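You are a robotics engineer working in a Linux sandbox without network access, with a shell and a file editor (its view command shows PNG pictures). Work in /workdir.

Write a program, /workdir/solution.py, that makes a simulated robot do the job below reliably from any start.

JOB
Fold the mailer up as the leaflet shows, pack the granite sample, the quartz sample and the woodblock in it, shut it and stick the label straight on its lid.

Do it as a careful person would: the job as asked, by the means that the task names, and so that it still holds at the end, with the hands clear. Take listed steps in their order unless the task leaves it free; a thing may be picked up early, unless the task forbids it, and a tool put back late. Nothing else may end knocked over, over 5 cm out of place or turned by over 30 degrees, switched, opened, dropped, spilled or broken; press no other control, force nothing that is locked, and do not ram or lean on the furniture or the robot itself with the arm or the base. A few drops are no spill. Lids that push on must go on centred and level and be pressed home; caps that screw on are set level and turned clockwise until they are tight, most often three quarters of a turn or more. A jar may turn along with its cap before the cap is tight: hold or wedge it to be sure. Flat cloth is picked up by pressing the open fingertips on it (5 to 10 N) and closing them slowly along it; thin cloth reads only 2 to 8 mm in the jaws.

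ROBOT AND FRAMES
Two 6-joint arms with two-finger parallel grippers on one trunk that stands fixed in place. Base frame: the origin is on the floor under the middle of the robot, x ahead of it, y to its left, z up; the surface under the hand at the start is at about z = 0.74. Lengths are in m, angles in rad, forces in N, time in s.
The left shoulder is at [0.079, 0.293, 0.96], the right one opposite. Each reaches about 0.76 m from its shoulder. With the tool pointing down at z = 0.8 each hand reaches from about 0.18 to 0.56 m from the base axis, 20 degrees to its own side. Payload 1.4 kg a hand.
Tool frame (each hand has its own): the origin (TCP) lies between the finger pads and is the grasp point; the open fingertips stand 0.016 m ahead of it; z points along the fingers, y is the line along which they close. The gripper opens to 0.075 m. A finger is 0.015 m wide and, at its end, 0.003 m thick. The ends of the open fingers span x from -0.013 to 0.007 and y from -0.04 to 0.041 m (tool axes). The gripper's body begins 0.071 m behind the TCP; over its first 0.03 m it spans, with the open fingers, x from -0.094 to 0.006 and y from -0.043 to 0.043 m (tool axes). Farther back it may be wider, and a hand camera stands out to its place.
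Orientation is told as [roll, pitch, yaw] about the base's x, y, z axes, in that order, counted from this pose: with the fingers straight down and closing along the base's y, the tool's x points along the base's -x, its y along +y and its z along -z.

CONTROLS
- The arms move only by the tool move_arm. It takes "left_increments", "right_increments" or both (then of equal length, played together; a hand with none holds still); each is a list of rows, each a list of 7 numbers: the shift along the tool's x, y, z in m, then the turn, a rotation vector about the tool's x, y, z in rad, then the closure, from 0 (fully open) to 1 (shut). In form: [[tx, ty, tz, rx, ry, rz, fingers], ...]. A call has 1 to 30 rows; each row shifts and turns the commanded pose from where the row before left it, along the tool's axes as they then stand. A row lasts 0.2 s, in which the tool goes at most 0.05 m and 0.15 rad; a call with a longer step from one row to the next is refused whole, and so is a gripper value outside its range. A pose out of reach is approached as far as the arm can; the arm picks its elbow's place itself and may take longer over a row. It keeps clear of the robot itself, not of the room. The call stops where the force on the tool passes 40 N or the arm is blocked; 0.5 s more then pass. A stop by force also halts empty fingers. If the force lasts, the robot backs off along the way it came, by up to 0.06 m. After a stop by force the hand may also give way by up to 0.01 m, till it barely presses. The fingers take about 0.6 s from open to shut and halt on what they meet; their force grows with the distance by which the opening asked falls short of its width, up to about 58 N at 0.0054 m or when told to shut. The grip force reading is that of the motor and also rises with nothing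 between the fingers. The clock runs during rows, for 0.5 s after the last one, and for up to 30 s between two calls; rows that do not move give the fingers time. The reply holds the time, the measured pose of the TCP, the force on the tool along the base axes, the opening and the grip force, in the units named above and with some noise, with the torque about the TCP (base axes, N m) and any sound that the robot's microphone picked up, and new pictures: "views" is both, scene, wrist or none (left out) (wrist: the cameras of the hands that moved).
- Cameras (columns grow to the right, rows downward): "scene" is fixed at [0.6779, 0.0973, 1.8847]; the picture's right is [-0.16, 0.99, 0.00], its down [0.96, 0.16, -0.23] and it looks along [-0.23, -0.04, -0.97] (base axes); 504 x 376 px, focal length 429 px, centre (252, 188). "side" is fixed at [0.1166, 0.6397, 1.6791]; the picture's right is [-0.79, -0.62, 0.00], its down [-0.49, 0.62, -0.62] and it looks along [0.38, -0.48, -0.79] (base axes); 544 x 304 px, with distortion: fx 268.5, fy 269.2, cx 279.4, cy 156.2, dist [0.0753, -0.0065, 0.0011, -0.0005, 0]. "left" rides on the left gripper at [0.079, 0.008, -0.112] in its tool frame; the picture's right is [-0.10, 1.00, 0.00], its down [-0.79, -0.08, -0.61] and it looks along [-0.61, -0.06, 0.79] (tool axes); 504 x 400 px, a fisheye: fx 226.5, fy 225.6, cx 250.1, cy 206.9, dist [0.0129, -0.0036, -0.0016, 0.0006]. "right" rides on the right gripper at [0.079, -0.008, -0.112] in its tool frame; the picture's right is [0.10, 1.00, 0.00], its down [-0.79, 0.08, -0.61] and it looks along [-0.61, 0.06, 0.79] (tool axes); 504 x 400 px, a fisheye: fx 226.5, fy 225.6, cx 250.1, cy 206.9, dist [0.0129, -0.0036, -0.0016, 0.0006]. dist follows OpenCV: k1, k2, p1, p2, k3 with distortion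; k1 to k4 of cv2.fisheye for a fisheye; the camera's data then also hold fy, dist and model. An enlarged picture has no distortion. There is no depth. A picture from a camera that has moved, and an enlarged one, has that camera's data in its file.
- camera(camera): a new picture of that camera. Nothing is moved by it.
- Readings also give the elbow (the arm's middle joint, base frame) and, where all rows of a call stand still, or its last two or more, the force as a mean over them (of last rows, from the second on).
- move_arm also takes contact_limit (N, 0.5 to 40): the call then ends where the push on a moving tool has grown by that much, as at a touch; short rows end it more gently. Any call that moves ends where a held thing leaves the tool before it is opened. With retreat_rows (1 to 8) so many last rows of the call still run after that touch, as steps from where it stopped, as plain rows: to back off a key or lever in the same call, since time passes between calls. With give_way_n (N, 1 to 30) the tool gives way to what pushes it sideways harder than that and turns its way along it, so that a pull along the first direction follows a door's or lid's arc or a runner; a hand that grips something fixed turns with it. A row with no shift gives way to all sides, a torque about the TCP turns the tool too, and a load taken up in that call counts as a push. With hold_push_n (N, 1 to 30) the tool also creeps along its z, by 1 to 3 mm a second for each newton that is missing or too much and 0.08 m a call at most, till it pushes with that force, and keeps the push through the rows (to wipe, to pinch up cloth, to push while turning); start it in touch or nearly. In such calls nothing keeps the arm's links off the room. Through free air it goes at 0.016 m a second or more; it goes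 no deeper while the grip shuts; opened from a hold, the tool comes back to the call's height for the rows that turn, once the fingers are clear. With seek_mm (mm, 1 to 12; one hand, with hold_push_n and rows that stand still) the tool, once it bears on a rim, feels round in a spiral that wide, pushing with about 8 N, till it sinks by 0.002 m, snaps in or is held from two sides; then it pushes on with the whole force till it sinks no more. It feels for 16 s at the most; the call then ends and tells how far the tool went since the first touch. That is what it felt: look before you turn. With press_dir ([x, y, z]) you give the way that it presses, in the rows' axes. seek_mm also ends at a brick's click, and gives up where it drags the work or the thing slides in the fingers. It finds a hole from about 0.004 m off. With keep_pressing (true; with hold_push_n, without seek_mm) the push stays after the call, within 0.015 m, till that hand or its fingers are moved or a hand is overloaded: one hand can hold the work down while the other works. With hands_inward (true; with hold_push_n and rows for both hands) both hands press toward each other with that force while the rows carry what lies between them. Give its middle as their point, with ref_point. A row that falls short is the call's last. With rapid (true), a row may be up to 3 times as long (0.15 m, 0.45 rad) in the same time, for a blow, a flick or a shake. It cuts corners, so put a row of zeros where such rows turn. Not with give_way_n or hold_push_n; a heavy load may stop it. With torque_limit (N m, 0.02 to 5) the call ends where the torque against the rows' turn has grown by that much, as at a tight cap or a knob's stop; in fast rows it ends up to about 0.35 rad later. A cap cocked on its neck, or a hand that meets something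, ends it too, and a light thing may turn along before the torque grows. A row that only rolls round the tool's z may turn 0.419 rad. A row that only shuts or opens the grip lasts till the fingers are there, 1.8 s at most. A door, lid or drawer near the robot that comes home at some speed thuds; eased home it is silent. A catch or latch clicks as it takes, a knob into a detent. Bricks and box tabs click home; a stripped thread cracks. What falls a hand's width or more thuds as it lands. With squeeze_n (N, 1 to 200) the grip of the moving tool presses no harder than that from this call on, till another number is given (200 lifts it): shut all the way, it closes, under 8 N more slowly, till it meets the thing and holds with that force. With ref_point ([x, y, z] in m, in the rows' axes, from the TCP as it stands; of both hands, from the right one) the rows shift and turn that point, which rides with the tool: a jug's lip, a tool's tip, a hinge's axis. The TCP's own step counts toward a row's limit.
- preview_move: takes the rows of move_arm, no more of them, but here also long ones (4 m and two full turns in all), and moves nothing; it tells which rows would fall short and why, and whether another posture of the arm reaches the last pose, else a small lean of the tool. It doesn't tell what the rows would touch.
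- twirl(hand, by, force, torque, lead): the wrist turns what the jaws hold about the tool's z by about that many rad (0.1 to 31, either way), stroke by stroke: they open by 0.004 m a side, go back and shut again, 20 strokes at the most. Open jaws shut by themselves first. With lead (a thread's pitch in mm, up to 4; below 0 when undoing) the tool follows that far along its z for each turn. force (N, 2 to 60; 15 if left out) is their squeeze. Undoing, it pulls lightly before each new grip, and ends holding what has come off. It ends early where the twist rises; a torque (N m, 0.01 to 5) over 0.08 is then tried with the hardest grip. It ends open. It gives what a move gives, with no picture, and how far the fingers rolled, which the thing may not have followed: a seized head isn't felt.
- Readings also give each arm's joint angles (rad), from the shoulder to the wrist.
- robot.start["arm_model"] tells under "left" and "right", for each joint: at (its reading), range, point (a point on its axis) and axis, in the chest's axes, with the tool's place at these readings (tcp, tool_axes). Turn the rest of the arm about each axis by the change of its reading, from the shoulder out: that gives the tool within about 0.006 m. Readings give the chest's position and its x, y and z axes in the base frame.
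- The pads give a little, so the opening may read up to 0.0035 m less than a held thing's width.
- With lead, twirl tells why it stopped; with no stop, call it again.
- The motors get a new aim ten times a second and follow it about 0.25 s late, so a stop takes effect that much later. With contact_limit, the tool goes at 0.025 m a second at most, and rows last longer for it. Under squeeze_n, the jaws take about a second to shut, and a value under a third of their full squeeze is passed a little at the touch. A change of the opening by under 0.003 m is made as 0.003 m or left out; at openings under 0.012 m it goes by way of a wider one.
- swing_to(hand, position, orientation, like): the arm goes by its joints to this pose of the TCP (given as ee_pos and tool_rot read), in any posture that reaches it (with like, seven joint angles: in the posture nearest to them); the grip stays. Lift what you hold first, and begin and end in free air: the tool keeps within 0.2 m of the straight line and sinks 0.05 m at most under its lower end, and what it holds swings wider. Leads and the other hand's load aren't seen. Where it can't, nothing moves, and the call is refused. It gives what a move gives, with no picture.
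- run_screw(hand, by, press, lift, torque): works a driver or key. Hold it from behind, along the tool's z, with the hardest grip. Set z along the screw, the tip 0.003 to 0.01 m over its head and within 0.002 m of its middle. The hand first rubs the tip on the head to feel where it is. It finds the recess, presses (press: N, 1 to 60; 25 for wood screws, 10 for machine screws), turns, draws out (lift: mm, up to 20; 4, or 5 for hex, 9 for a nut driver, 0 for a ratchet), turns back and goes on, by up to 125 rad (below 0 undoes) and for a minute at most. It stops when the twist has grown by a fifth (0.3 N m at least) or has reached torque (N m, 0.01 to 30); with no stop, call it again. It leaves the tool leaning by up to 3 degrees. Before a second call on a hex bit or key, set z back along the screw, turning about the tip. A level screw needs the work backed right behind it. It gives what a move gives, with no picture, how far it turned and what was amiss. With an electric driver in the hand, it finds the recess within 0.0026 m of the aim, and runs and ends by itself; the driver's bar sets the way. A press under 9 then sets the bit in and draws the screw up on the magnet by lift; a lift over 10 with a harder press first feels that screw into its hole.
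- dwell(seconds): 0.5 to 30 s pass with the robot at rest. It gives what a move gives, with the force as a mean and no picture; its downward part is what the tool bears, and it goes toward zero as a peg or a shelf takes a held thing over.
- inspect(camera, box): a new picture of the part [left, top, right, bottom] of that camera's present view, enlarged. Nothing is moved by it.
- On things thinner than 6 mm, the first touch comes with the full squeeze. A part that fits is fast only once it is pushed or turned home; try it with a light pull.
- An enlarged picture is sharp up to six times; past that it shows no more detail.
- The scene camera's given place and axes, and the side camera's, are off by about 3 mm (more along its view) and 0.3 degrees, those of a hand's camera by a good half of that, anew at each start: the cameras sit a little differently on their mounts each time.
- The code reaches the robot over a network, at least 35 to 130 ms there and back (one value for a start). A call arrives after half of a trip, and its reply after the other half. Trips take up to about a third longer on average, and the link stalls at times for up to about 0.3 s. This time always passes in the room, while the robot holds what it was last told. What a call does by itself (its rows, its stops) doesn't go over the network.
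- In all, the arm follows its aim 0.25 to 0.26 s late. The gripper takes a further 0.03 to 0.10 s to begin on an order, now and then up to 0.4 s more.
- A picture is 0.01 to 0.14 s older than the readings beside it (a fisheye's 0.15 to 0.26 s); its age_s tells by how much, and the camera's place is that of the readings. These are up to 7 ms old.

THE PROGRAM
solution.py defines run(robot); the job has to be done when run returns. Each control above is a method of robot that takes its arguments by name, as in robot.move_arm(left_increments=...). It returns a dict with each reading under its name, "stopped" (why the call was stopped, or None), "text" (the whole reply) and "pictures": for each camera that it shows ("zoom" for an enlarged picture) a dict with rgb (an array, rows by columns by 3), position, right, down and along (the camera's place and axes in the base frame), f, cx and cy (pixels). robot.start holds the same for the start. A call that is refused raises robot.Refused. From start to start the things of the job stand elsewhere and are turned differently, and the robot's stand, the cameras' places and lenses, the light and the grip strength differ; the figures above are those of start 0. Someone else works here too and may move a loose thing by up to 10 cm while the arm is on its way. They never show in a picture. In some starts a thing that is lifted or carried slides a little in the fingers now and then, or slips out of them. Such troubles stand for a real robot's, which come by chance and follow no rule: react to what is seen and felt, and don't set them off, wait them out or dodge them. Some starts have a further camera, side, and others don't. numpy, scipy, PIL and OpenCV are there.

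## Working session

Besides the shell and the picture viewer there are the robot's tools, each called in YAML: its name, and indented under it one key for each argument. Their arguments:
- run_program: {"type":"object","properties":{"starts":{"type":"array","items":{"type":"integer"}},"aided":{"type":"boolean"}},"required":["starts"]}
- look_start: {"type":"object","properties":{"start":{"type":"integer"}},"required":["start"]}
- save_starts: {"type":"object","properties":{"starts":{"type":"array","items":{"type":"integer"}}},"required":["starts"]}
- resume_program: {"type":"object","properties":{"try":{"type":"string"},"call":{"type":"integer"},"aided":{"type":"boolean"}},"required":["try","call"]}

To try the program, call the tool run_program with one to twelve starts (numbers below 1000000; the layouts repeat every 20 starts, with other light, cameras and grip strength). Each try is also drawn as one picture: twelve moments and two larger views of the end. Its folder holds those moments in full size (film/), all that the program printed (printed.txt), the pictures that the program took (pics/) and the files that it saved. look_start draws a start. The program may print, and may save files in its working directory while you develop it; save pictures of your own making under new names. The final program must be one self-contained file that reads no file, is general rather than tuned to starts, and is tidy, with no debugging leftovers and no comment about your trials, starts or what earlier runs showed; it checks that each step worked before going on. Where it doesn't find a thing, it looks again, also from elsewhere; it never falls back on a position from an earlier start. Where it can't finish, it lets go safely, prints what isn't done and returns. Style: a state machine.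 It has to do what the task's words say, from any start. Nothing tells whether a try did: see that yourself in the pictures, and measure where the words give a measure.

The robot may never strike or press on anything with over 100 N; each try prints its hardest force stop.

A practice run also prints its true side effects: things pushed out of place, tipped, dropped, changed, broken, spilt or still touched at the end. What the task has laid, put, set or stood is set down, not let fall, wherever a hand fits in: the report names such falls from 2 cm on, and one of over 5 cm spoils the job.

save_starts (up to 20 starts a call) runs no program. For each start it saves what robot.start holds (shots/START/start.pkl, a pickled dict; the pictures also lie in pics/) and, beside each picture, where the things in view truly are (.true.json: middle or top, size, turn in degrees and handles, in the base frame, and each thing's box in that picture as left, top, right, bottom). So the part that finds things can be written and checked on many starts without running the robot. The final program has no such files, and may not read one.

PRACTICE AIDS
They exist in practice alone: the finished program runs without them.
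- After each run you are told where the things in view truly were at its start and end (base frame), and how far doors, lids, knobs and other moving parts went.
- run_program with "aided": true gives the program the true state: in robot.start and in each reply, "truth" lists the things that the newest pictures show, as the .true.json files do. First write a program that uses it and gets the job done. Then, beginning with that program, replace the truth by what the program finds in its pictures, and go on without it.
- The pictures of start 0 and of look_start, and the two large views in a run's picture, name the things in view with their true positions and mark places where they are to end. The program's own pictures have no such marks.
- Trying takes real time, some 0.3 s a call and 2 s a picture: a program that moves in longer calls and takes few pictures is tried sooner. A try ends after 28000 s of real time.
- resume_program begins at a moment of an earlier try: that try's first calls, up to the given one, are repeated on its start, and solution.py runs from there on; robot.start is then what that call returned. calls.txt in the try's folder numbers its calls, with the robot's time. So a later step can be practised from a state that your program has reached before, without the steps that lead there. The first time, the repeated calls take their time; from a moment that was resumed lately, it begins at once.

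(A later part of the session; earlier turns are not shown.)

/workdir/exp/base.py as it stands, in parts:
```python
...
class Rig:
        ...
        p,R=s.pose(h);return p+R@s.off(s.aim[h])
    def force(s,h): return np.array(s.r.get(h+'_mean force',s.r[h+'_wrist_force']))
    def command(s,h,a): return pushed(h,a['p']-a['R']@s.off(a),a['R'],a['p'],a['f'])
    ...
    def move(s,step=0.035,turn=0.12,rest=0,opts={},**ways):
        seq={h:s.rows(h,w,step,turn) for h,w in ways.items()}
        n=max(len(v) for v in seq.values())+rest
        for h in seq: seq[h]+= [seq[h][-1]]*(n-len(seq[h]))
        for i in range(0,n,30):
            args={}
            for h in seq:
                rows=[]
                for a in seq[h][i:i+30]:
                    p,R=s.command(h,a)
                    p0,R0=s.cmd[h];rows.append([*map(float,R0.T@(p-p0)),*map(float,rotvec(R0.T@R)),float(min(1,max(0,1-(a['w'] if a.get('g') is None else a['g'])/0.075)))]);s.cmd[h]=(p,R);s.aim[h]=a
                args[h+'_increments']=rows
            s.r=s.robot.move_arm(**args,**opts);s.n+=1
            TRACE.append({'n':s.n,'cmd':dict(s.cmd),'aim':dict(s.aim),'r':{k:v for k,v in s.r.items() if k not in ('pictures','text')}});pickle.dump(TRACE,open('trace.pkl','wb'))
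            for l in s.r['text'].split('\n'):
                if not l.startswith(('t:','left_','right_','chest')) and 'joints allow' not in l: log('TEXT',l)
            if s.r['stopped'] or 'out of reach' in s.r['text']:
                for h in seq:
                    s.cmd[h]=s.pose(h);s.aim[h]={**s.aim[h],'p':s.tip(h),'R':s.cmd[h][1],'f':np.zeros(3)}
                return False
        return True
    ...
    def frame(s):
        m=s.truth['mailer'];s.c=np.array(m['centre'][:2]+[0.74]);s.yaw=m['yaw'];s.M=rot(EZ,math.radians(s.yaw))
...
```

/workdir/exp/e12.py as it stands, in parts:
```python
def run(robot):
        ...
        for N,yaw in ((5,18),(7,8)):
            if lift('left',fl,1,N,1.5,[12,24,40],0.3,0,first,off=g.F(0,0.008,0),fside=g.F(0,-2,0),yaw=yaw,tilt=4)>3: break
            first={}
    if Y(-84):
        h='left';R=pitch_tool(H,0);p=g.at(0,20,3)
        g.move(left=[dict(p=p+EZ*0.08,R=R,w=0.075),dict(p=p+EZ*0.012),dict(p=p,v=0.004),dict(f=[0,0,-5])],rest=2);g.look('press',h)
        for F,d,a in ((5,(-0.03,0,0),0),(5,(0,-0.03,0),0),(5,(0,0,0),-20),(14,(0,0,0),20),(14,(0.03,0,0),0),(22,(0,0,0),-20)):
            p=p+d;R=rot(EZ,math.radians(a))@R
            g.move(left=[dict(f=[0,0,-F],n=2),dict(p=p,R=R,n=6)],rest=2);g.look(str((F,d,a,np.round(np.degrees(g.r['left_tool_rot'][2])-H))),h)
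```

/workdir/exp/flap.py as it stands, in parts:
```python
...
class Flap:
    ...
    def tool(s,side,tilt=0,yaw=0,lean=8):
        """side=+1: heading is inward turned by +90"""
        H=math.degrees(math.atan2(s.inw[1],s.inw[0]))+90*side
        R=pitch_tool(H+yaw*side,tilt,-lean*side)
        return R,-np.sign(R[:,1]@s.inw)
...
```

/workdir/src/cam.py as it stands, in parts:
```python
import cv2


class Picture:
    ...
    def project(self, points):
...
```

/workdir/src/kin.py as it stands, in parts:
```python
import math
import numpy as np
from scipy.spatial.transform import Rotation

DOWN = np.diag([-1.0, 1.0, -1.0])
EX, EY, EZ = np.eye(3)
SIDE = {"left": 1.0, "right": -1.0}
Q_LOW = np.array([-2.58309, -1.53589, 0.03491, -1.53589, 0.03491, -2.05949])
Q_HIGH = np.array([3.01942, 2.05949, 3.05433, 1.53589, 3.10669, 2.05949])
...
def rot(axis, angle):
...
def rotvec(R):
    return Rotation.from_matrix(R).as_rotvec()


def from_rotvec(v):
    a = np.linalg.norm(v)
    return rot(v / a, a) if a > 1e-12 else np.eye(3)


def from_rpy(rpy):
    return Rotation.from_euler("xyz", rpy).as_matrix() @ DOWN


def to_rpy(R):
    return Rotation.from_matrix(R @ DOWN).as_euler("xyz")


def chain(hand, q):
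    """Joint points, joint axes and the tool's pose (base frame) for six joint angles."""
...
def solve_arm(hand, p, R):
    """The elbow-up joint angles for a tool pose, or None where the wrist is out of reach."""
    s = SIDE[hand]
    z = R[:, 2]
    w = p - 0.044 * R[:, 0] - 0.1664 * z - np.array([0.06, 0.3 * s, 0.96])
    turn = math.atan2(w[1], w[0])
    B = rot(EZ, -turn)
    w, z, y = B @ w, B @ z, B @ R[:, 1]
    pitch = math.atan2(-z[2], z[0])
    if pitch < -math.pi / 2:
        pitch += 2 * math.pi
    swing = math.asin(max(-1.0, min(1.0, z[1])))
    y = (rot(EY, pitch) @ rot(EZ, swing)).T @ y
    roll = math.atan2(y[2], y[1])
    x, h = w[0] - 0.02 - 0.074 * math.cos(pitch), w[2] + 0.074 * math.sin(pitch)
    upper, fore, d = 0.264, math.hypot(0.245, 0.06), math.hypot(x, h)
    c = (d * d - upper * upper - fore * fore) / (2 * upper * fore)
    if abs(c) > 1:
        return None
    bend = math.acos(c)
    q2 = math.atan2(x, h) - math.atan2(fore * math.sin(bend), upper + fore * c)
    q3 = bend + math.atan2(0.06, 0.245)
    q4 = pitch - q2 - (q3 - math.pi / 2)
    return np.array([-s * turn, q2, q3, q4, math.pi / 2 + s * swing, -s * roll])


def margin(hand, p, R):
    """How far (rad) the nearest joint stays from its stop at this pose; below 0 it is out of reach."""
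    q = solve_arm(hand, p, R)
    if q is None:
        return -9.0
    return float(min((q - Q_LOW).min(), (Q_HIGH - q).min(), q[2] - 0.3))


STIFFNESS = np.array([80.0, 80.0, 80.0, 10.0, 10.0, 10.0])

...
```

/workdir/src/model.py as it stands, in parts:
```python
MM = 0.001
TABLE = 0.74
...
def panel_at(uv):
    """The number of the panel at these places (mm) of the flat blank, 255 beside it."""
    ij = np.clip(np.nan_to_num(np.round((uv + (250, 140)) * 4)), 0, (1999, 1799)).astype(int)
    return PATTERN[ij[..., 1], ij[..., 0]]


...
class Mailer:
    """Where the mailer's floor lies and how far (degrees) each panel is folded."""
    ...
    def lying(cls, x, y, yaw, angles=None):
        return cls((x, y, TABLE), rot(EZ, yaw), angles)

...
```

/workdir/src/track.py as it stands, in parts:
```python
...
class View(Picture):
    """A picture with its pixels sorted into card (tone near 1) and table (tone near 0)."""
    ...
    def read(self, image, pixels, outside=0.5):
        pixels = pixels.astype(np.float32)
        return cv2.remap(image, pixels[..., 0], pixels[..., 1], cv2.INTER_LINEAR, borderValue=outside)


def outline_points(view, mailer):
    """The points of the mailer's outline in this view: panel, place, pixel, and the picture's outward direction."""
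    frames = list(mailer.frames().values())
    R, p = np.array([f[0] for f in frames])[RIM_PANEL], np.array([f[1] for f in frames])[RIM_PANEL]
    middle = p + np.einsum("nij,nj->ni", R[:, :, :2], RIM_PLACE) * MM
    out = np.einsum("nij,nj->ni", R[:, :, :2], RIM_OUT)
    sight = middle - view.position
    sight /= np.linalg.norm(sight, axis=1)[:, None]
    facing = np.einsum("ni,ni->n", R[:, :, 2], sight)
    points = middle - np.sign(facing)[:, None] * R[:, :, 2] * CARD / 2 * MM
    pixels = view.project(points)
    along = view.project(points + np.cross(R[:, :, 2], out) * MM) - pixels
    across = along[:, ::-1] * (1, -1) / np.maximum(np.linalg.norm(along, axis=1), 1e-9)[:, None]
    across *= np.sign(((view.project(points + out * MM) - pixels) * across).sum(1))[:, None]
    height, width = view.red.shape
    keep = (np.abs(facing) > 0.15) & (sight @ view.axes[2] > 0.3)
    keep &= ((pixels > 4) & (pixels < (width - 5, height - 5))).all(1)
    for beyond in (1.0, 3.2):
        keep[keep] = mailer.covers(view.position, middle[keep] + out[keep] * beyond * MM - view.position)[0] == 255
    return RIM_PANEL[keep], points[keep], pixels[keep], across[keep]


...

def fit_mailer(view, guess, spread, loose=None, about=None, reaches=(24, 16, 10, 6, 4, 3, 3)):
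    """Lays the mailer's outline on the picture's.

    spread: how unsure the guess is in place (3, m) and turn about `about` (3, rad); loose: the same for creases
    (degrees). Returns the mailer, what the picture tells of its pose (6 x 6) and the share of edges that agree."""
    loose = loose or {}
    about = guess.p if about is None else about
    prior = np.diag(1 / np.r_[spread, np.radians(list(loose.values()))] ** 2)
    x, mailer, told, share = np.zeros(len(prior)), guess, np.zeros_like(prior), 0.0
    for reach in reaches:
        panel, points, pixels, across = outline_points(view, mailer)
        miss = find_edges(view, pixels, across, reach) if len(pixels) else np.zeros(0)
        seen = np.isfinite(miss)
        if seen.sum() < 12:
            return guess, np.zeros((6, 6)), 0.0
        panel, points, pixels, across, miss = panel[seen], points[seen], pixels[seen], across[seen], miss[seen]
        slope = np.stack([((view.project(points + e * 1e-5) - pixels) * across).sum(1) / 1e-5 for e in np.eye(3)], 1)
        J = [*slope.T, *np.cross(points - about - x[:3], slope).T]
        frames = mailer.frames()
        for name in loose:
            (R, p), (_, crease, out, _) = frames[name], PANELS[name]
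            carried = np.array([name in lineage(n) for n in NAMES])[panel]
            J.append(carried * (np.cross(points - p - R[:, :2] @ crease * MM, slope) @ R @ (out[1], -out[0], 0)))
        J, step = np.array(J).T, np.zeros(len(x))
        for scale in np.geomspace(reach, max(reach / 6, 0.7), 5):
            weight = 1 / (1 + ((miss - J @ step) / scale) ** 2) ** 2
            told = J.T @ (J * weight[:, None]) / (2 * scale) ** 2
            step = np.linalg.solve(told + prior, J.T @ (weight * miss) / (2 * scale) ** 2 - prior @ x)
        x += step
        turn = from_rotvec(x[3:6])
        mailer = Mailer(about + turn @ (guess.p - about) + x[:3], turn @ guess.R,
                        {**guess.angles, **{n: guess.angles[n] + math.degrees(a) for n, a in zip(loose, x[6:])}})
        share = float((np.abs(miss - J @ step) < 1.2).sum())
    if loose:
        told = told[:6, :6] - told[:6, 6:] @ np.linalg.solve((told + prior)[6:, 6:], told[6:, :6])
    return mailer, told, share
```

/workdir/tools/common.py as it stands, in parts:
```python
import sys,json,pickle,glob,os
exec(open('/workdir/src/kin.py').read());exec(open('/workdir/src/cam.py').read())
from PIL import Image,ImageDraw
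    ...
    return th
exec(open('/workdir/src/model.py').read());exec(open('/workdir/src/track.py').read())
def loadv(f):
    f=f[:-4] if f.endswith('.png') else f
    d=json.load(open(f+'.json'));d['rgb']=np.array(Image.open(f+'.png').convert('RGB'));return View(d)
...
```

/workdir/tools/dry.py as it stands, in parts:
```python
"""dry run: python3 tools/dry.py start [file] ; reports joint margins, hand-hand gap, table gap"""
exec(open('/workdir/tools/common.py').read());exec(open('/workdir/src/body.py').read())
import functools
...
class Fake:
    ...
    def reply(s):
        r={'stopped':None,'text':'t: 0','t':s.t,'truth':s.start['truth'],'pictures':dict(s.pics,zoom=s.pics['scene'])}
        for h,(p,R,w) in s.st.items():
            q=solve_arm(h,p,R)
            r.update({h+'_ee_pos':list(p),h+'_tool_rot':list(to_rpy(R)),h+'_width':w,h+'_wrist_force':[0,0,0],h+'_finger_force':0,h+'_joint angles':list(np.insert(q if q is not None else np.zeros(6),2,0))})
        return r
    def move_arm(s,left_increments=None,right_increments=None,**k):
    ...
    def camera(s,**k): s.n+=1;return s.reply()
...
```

```bash
cd /workdir
python3 - <<'E'
s=open('/workdir/src/kin.py').read()
s=s[:s.index("STIFFNESS")].rstrip()+"\n"
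s=s.replace("import math\nimport numpy as np\nfrom scipy.spatial.transform import Rotation\n","import math\n\nimport cv2\nimport numpy as np\nfrom scipy.spatial.transform import Rotation\n")
s=s.replace('''def to_rpy(R):
    return Rotation.from_matrix(R @ DOWN).as_euler("xyz")
''','''def tool(heading, tilt=0.0, lean=0.0):
    """The tool pointing down with its bulk toward `heading`, tilted back from it and leaning to its right (degrees)."""
    return rot(EZ, math.radians(heading)) @ rot(EY, -math.radians(tilt)) @ rot(EX, math.radians(lean)) @ DOWN


def cos_sin(degrees):
    return math.cos(math.radians(degrees)), math.sin(math.radians(degrees))


def wrap(angle):
    return (angle + math.pi) % (2 * math.pi) - math.pi
''')
open('/workdir/src/a_kin.py','w').write(s)
c=open('/workdir/src/cam.py').read().replace("import cv2\n","")
open('/workdir/src/b_cam.py','w').write(c)
E
git mv 2>/dev/null; mkdir -p old && mv src/kin.py src/cam.py old/ && mv src/model.py src/c_model.py && mv src/track.py src/d_track.py && mv src/body.py tools/body.py
python3 - <<'E'
s=open('/workdir/src/d_track.py').read()
s=s.replace('''def fit_mailer(view, guess, spread, loose=None, about=None, reaches=(24, 16, 10, 6, 4, 3, 3)):
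    """Lays the mailer's outline on the picture's.

    spread: how unsure the guess is in place (3, m) and turn about `about` (3, rad); loose: the same for creases
    (degrees). Returns the mailer, what the picture tells of its pose (6 x 6) and the share of edges that agree."""
    loose = loose or {}
    about = guess.p if about is None else about
    prior = np.diag(1 / np.r_[spread, np.radians(list(loose.values()))] ** 2)
''','''def fit_mailer(view, guess, doubt, loose=None, reaches=(24, 16, 10, 6, 4, 3, 3)):
    """Lays the mailer's outline on the picture's.

    doubt: the covariance of the guess's shift and turn; loose: how unsure some creases are (degrees).
    Returns the mailer, what the picture tells of its pose (6 x 6) and how many points of the outline agree."""
    loose = loose or {}
    about = guess.p
    prior = np.diag(np.r_[np.zeros(6), 1 / np.radians(list(loose.values())) ** 2])
    prior[:6, :6] = np.linalg.inv(doubt)
''').replace("points - about - x[:3]","points - mailer.p").replace("Mailer(about + turn @ (guess.p - about) + x[:3], turn @ guess.R,","Mailer(guess.p + x[:3], turn @ guess.R,").replace("    about = guess.p\n","").replace("share = float(","agreeing = int(").replace("told, share = ","told, agreeing = ").replace("told, share\n","told, agreeing\n").replace("np.zeros_like(prior), 0.0","np.zeros_like(prior), 0").replace("np.zeros((6, 6)), 0.0","np.zeros((6, 6)), 0")
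s+='''

def table_map(view, image, low, high, cell, z=TABLE):
    """The picture laid out on a level plane: rows run along x, columns along y."""
    x, y = np.meshgrid(np.arange(low[0], high[0], cell), np.arange(low[1], high[1], cell), indexing="ij")
    return view.read(image, view.project(np.stack([x, y, np.full_like(x, z)], -1)))


def search_blank(view):
    """The flat blank anywhere on the table, or None."""
    cell, low, half = 0.005, np.array([-0.1, -0.6]), 0.32
    tone = table_map(view, view.tone, low, (1.0, 0.85), cell)
    evidence = (tone > 0.7).astype(np.float32) - (tone < 0.3)
    offsets = np.stack(np.meshgrid(*[np.arange(-half, half + 1e-6, cell)] * 2, indexing="ij"), -1) / MM
    best = (-np.inf,)
    for yaw in np.radians(np.arange(0, 360, 4)):
        inside = (panel_at(offsets @ rot(EZ, yaw)[:2, :2]) != 255).astype(np.float32)
        score = cv2.matchTemplate(evidence, 2 * inside - cv2.dilate(inside, np.ones((9, 9))), cv2.TM_CCORR)
        _, top, _, (j, i) = cv2.minMaxLoc(score)
        best = max(best, (top / inside.sum(), *(low + half + np.array([i, j]) * cell), yaw))
    mailer, _, agreeing = fit_mailer(view, Mailer.lying(*best[1:]), lying_doubt(0.01, 0.06), reaches=(6, 4, 3, 3))
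    return Mailer.lying(*mailer.p[:2], mailer.yaw) if best[0] > 0.6 and agreeing > 120 else None


def lying_doubt(shift, turn):
    return np.diag([shift, shift, 1e-5, 1e-5, 1e-5, turn]) ** 2
'''
open('/workdir/src/d_track.py','w').write(s)
E
cat > src/e_rig.py <<'E'

TIP = 0.016
OPEN = 0.075
STIFFNESS = np.array([88.0, 78.0, 82.0, 10.5, 10.2, 10.5])
FLEX = np.array([0.0026, 0.0007, 0.0013, 0.007, 0.008, 0.0126])
FRICTION = np.radians([0.15, 0.4, 0.45, 0.35, 0.2, 0.15])
NO_PUSH = np.zeros(3)


class Trouble(Exception):
    """A step could not be carried out as planned."""


def cross_matrix(v):
    return np.cross(np.eye(3), v)


class Arm:
    """One arm: how it truly stands for its readings, and what to command for a wanted pose and push.

    An aim is a dict: `at`, the place of the fingertips (of one of them with `pad` = +-1); `tool`, the tool's axes;
    `gap`, the opening; `push`, the force that the tips are to exert."""

    def __init__(self, hand, reading):
        self.hand = hand
        self.offsets, self.mount = np.zeros(6), np.zeros(6)
        self.reading, self.aim = reading, {"pad": 0, "push": NO_PUSH, "gap": reading[hand + "_width"]}
        self.let_be()

    def let_be(self):
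        """Takes the present pose as the commanded one, as the robot does after a stop."""
        self.commanded = np.array(self.reading[self.hand + "_ee_pos"]), from_rpy(self.reading[self.hand + "_tool_rot"])
        self.aim = {**self.aim, "at": self.tip, "tool": self.pose[1], "push": NO_PUSH}
        self.drag = np.zeros(6)

    @property
    def angles(self):
        return np.delete(np.array(self.reading[self.hand + "_joint angles"]), 2)

    @property
    def width(self):
        return self.reading[self.hand + "_width"]

    @property
    def push(self):
        return -np.array(self.reading.get(self.hand + "_mean force", self.reading[self.hand + "_wrist_force"]))

    @property
    def true_angles(self):
        points, axes, p, _ = chain(self.hand, self.angles)
        load = self.push if np.any(self.aim["push"]) else NO_PUSH
        return self.angles + self.offsets - FLEX * (np.cross(axes, p - points) @ load)

    @property
    def pose(self):
        return chain(self.hand, self.true_angles)[2:]

    @property
    def tip(self):
        p, R = self.pose
        return p + R @ self.tip_offset(self.aim)

    @staticmethod
    def tip_offset(aim):
        return np.array([0, aim["pad"] * aim["gap"] / 2, TIP])

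    def tcp(self, aim):
        return aim["at"] - aim["tool"] @ self.tip_offset(aim), aim["tool"]

    def steps(self, way, start=None):
        """The aims of a way, one for each row. `pace` (m) and `rows` in a waypoint slow its stretch down."""
        a, out = start or self.aim, []
        for point in way:
            b = {key: point.get(key, a[key]) for key in a}
            a = {**a, "pad": b["pad"], "at": self.tcp(a)[0] + a["tool"] @ self.tip_offset({**a, "pad": b["pad"]})}
            b["at"] = point.get("at", a["at"])
            turn = rotvec(a["tool"].T @ b["tool"])
            count = math.ceil(max(point.get("rows", 1), np.linalg.norm(b["at"] - a["at"]) / point.get("pace", 0.03),
                                  np.linalg.norm(turn) / 0.12, np.linalg.norm(b["push"] - a["push"]) / 6,
                                  abs(b["gap"] - a["gap"]) / 0.025) - 1e-9)
            for t in np.arange(1, count + 1) / count:
                out.append({**{key: a[key] + (b[key] - a[key]) * t for key in ("at", "gap", "push")},
                            "tool": a["tool"] @ from_rotvec(turn * t), "pad": b["pad"]})
            a = b
        return out

    def room(self, aims):
        """How far (rad) the joints stay from their stops through these aims."""
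        return min(margin(self.hand, *self.tcp(aim)) for aim in aims)

    def commands(self, aims):
        """The poses to command for these aims, with the joints' offsets, give and friction allowed for."""
        out, drag = [], self.drag
        last = solve_arm(self.hand, *self.tcp(self.aim))
        for aim in aims:
            q = solve_arm(self.hand, *self.tcp(aim))
            if q is None:
                raise Trouble(f"the {self.hand} hand does not reach there")
            points, axes, _, _ = chain(self.hand, q)
            torque = np.cross(axes, aim["at"] - points) @ aim["push"]
            drag = np.clip(drag + (0 if last is None else q - last) / 0.006, -1, 1)
            wanted = q - self.offsets + torque * (1 / STIFFNESS + FLEX) + drag * FRICTION
            out.append((chain(self.hand, np.clip(wanted, Q_LOW + 0.03, Q_HIGH - 0.03))[2:], drag, aim))
            last = q
        return out

    def camera_place(self, data):
        """The hand camera's nominal place and axes in the tool's frame, from a picture taken as the arm stands."""
        p, R = np.array(self.reading[self.hand + "_ee_pos"]), from_rpy(self.reading[self.hand + "_tool_rot"])
        return R.T @ (np.array(data["position"]) - p), np.array([data["right"], data["down"], data["along"]]) @ R

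    def place_view(self, view, q, nominal):
        """Puts a hand camera's view where it truly was; returns how it moves with the offsets and the mount."""
        points, axes, p, R = chain(self.hand, q)
        view.position = p + R @ (nominal[0] + self.mount[:3])
        view.axes = nominal[1] @ from_rotvec(self.mount[3:]).T @ R.T
        return np.block([[np.cross(axes, view.position - points).T, R, np.zeros((3, 3))], [axes.T, np.zeros((3, 3)), R]])


class Rig:
    """The robot's two arms and its cameras, all in the true base frame."""

    def __init__(self, robot):
        self.robot = robot
        self.arms = {hand: Arm(hand, robot.start) for hand in SIDE}
        self.scene_error = np.zeros(6)
        self.scene = None

    def take(self, reading):
        for arm in self.arms.values():
            arm.reading = reading

    def move(self, ways, rest=0, **options):
        """Plays the hands' ways together, then `rest` rows that stand still. Returns False if it was stopped."""
        aims = {hand: self.arms[hand].steps(way) for hand, way in ways.items()}
        count = max(map(len, aims.values())) + rest
        plans = {hand: self.arms[hand].commands(a + a[-1:] * (count - len(a))) for hand, a in aims.items()}
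        rows, poses = [], {hand: self.arms[hand].commanded for hand in ways}
        for i in range(count):
            steps = {hand: (plans[hand][i][0][0] - p, rotvec(R.T @ plans[hand][i][0][1])) for hand, (p, R) in poses.items()}
            parts = 1 + int(max(max(np.linalg.norm(s) / 0.049, np.linalg.norm(t) / 0.148) for s, t in steps.values()))
            for _ in range(parts):
                row = {}
                for hand, (shift, turn) in steps.items():
                    (p, R), (_, drag, aim) = poses[hand], plans[hand][i]
                    poses[hand] = p + shift / parts, R @ from_rotvec(turn / parts)
                    numbers = [*(R.T @ shift / parts), *(turn / parts), np.clip(1 - aim["gap"] / OPEN, 0, 1)]
                    row[hand] = [float(n) for n in numbers], poses[hand], drag, aim
                rows.append(row)
        size = math.ceil(len(rows) / math.ceil(len(rows) / 30))
        for first in range(0, len(rows), size):
            chunk = rows[first:first + size]
            try:
                reply = self.robot.move_arm(**{h + "_increments": [r[h][0] for r in chunk] for h in ways}, **options)
            except self.robot.Refused as refusal:
                raise Trouble(f"a move was refused: {refusal}")
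            self.take(reply)
            stopped = bool(reply["stopped"]) or "out of reach" in reply["text"]
            for hand in ways:
                arm = self.arms[hand]
                _, arm.commanded, arm.drag, arm.aim = chunk[-1][hand]
                if stopped:
                    arm.let_be()
            if stopped:
                return False
        return True

    def go(self, ways, rest=0, **options):
        """A move that has to run to its end."""
        if not self.move(ways, rest, **options):
            raise Trouble("a move was stopped on its way")

    def snap(self, hand):
        """A picture of a hand's camera, with what places it: the joint readings and the camera's nominal place."""
        arm, data = self.arms[hand], self.robot.camera(camera=hand)["pictures"][hand]
        return View(data), arm.true_angles - arm.offsets, arm.camera_place(data)

    def look(self, hand):
        view, q, nominal = self.snap(hand)
        self.arms[hand].place_view(view, q + self.arms[hand].offsets, nominal)
        return view

    def place_scene(self, view, nominal):
        view.position = nominal[0] + self.scene_error[:3]
        view.axes = nominal[1] @ from_rotvec(self.scene_error[3:]).T
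        return view

    def overview(self, around=None, half=0.3):
        """A picture of the scene camera, enlarged around a place if one is given."""
        if around is None or self.scene is None:
            view = self.scene = View(self.robot.camera(camera="scene")["pictures"]["scene"])
        else:
            height, width = self.scene.red.shape
            size = half * self.scene.f[0] / np.linalg.norm(around - self.scene.position) * np.array([width / height, 1])
            middle = self.scene.project(around)
            box = np.clip(np.r_[middle - size, middle + size], 0, [width, height] * 2)
            view = View(self.robot.inspect(camera="scene", box=[int(b) for b in box])["pictures"]["zoom"])
        view.nominal = view.position, view.axes
        return self.place_scene(view, view.nominal)

    def calibrate(self, shots, scene, blank):
        """Finds the joints' offsets and the cameras' errors from pictures of the flat blank; returns the blank."""
        arm_spread = np.r_[np.radians([0.7, 0.7, 1.0, 2.4, 2.4, 2.4]), [0.002] * 3, [0.003] * 3]
        prior = np.diag(1 / np.r_[arm_spread, arm_spread, [0.003] * 3, [0.004] * 3, 0.03, 0.03, 0.1] ** 2)
        noise = np.diag([0.001] * 3 + [0.003] * 3) ** 2
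        x, doubt, used = np.zeros(33), np.linalg.inv(prior), []
        start = np.array([*blank.p[:2], blank.yaw])
        for _ in range(3):
            knowledge, pull, used = prior.copy(), -prior @ x, []
            for hand, view, q, nominal in [("scene", scene, None, scene.nominal)] + shots:
                H = np.zeros((6, 33))
                if hand == "scene":
                    self.place_scene(view, nominal)
                    H[:, 24:30] = np.eye(6)
                else:
                    first = 12 * list(SIDE).index(hand)
                    H[:, first:first + 12] = self.arms[hand].place_view(view, q + self.arms[hand].offsets, nominal)
                H[:3] -= cross_matrix(blank.p - view.position) @ H[3:]
                H = -H
                H[[0, 1, 5], [30, 31, 32]] = 1
                seen, told, agreeing = max((fit_mailer(view, blank, H @ doubt @ H.T + 4 * noise, reaches=r) for r in (
                    (40, 28, 18, 12, 8, 5, 3, 3), (16, 10, 6, 4, 3, 3))), key=lambda fit: fit[2])
                if agreeing >= 130:
                    weight = np.linalg.inv(np.linalg.inv(told + np.eye(6)) + noise)
                    knowledge += H.T @ weight @ H
                    pull += H.T @ weight @ np.r_[seen.p - blank.p, rotvec(seen.R @ blank.R.T)]
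                    used.append(hand)
            doubt = np.linalg.inv(knowledge)
            x = x + doubt @ pull
            for arm, part in zip(self.arms.values(), (x[:12], x[12:24])):
                arm.offsets, arm.mount = part[:6], part[6:]
            self.scene_error = x[24:30]
            blank = Mailer.lying(*(start + x[30:]))
        for arm in self.arms.values():
            arm.aim = {**arm.aim, "at": arm.tip, "tool": arm.pose[1]}
        return blank, min(used.count(hand) for hand in SIDE)
E
python3 - <<'E'
s=open('/workdir/tools/common.py').read()
s=s.replace("exec(open('/workdir/src/kin.py').read());exec(open('/workdir/src/cam.py').read())","for _f in sorted(glob.glob('/workdir/src/[a-y]_*.py')): exec(compile(open(_f).read(),_f,'exec'))\ndef to_rpy(R): return Rotation.from_matrix(R @ DOWN).as_euler('xyz')")
s=s.replace("exec(open('/workdir/src/model.py').read());exec(open('/workdir/src/track.py').read())\n","")
open('/workdir/tools/common.py','w').write(s)
E
cat > /tmp/t7.py <<'E'
exec(open('/workdir/tools/common.py').read())
import time
for st in (2,17,3):
    T=[t for t in pickle.load(open(f'/workdir/runs/015_start{st}/trace.pkl','rb')) if 'pic' in t]
    files=[f for f in sorted(glob.glob(f'/workdir/runs/015_start{st}/pics/*.png')) if '/000_' not in f]
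    class Rb: start=T[0]['r']
    res={}
    for name,sel in (('all',range(12)),('a',range(6)),('b',range(6,12))):
        rig=Rig(Rb);shots=[]
        for h in SIDE:
            for k,(t,f) in enumerate([(t,f) for t,f in zip(T,files) if t['hand']==h and t['tag']=='free']):
                if k in sel: rig.take(t['r']);shots.append((h,loadv(f),rig.arms[h].angles,rig.arms[h].camera_place(json.load(open(f[:-4]+'.json')))))
        sc=loadv(f'/workdir/runs/015_start{st}/pics/000_scene');sc.nominal=(sc.position,sc.axes);t0=time.time();b=search_blank(sc);t1=time.time()
        b,n=rig.calibrate(shots,sc,b);out=[]
        for h in SIDE:
            t=[t for t in T if t['hand']==h and t['tag']=='press'][0];rig.take(t['r']);a=rig.arms[h];out.append((np.round(b.R.T@(a.tip-b.p)*1000,1),np.round(a.mount[:3]*1000,1)))
        print(st,name,n,np.round(b.p[:2],4),round(math.degrees(b.yaw),1),*[str(x) for o in out for x in o],'%.1f %.1f'%(t1-t0,time.time()-t1))
E
python3 /tmp/t7.py
```

```text
2 all 12 [0.4202 0.0618] -69.8 [-72.4  -0.9   1.2] [ 1.1  1.3 -0.2] [63.5  3.4  2. ] [ 2.  -0.  -2.6] 0.8 17.1
2 a 6 [0.4198 0.0619] -69.8 [-72.8  -1.7   1.5] [0.6 1.6 0.2] [64.4  3.5  1.7] [ 1.5  0.2 -2.7] 0.7 9.8
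2 b 6 [0.4205 0.0609] -69.9 [-72.1  -0.2   1.5] [ 1.2  1.3 -0.1] [62.6  3.4  3.1] [ 2.5 -0.2 -1.9] 0.8 9.3
17 all 12 [0.4502 0.0107] -102.8 [-70.1  -0.2   1. ] [ 1.  -0.5 -2.4] [71.8  2.5  2.6] [-1.6 -0.6 -0.9] 0.8 18.7
17 a 6 [0.4505 0.0115] -102.7 [-69.8   0.3   0.9] [ 1.6 -0.  -2.4] [71.3  1.6  3. ] [-2.  -1.  -0.4] 0.7 8.8
17 b 6 [0.4496 0.0119] -102.7 [-70.1  -0.3   1.9] [ 0.8 -0.6 -1.7] [72.7  3.4  3.5] [-0.7  0.2 -0.2] 0.7 9.0
3 all 11 [ 0.4456 -0.0286] -105.3 [-84.    1.7   3.5] [ 2.7 -2.  -1.1] [72.7  1.9  2.2] [ 1.6 -0.4 -2.5] 0.7 14.2
3 a 5 [ 0.4469 -0.0305] -105.6 [-83.6  -0.2   0.5] [ 1.3 -1.1 -3. ] [72.3  1.8  2.5] [ 1.5 -0.9 -2.5] 0.6 7.0
3 b 6 [ 0.4447 -0.0288] -105.4 [-84.2   1.9   6.3] [ 3.  -2.4  1.4] [73.9  2.2  2.2] [ 1.4  1.  -2.2] 0.7 9.1
```

```bash
cd /workdir; ls -la . src tools exp
```

```text
.:
total 68
drwxr-xr-x 11 agent agent  4096 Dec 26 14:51 .
drwxr-xr-x 22 root  root   4096 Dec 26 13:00 ..
drwxr-xr-x  2 agent agent  4096 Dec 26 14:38 exp
drwxr-xr-x  2 agent agent  4096 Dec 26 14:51 old
drwxr-xr-x  2 agent agent  4096 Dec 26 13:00 pics
drwxr-xr-x 43 agent agent  4096 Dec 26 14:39 runs
drwxr-xr-x 22 agent agent  4096 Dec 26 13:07 shots
-rw-r--r--  1 agent agent 13867 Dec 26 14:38 solution.py
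drwxr-xr-x  2 agent agent  4096 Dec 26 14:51 src
drwxr-xr-x  3 agent agent  4096 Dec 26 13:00 start0
drwxr-xr-x  2 agent agent  4096 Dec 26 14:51 tools
drwxr-xr-x  2 agent agent  4096 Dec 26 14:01 view

exp:
total 80
drwxr-xr-x  2 agent agent 4096 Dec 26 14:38 .
drwxr-xr-x 11 agent agent 4096 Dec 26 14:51 ..
-rw-r--r--  1 agent agent 4731 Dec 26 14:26 base.py
-rw-r--r--  1 agent agent 2161 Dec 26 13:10 e1.py
-rw-r--r--  1 agent agent 1817 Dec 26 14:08 e10.py
-rw-r--r--  1 agent agent 3563 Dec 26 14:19 e11.py
-rw-r--r--  1 agent agent 4580 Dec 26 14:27 e12.py
-rw-r--r--  1 agent agent 1324 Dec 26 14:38 e13.py
-rw-r--r--  1 agent agent  819 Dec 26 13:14 e2.py
-rw-r--r--  1 agent agent 1223 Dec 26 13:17 e3.py
-rw-r--r--  1 agent agent 2461 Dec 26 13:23 e4.py
-rw-r--r--  1 agent agent 1868 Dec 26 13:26 e5.py
-rw-r--r--  1 agent agent 1347 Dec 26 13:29 e6.py
-rw-r--r--  1 agent agent 1932 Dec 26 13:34 e7.py
-rw-r--r--  1 agent agent 4113 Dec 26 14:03 e8.py
-rw-r--r--  1 agent agent 2141 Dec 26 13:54 e9.py
-rw-r--r--  1 agent agent 1886 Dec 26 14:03 flap.py

src:
total 44
drwxr-xr-x  2 agent agent  4096 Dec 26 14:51 .
drwxr-xr-x 11 agent agent  4096 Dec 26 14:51 ..
-rw-r--r--  1 agent agent  3570 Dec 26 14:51 a_kin.py
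-rw-r--r--  1 agent agent  2310 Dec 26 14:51 b_cam.py
-rw-r--r--  1 agent agent  5601 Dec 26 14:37 c_model.py
-rw-r--r--  1 agent agent  6939 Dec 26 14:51 d_track.py
-rw-r--r--  1 agent agent 11533 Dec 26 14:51 e_rig.py

tools:
total 28
drwxr-xr-x  2 agent agent 4096 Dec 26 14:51 .
drwxr-xr-x 11 agent agent 4096 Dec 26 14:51 ..
-rw-r--r--  1 agent agent 1657 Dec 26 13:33 body.py
-rw-r--r--  1 agent agent 2590 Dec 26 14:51 common.py
-rw-r--r--  1 agent agent 3416 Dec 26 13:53 dry.py
-rw-r--r--  1 agent agent  875 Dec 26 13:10 geo.py
-rw-r--r--  1 agent agent  574 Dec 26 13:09 mont.py
```

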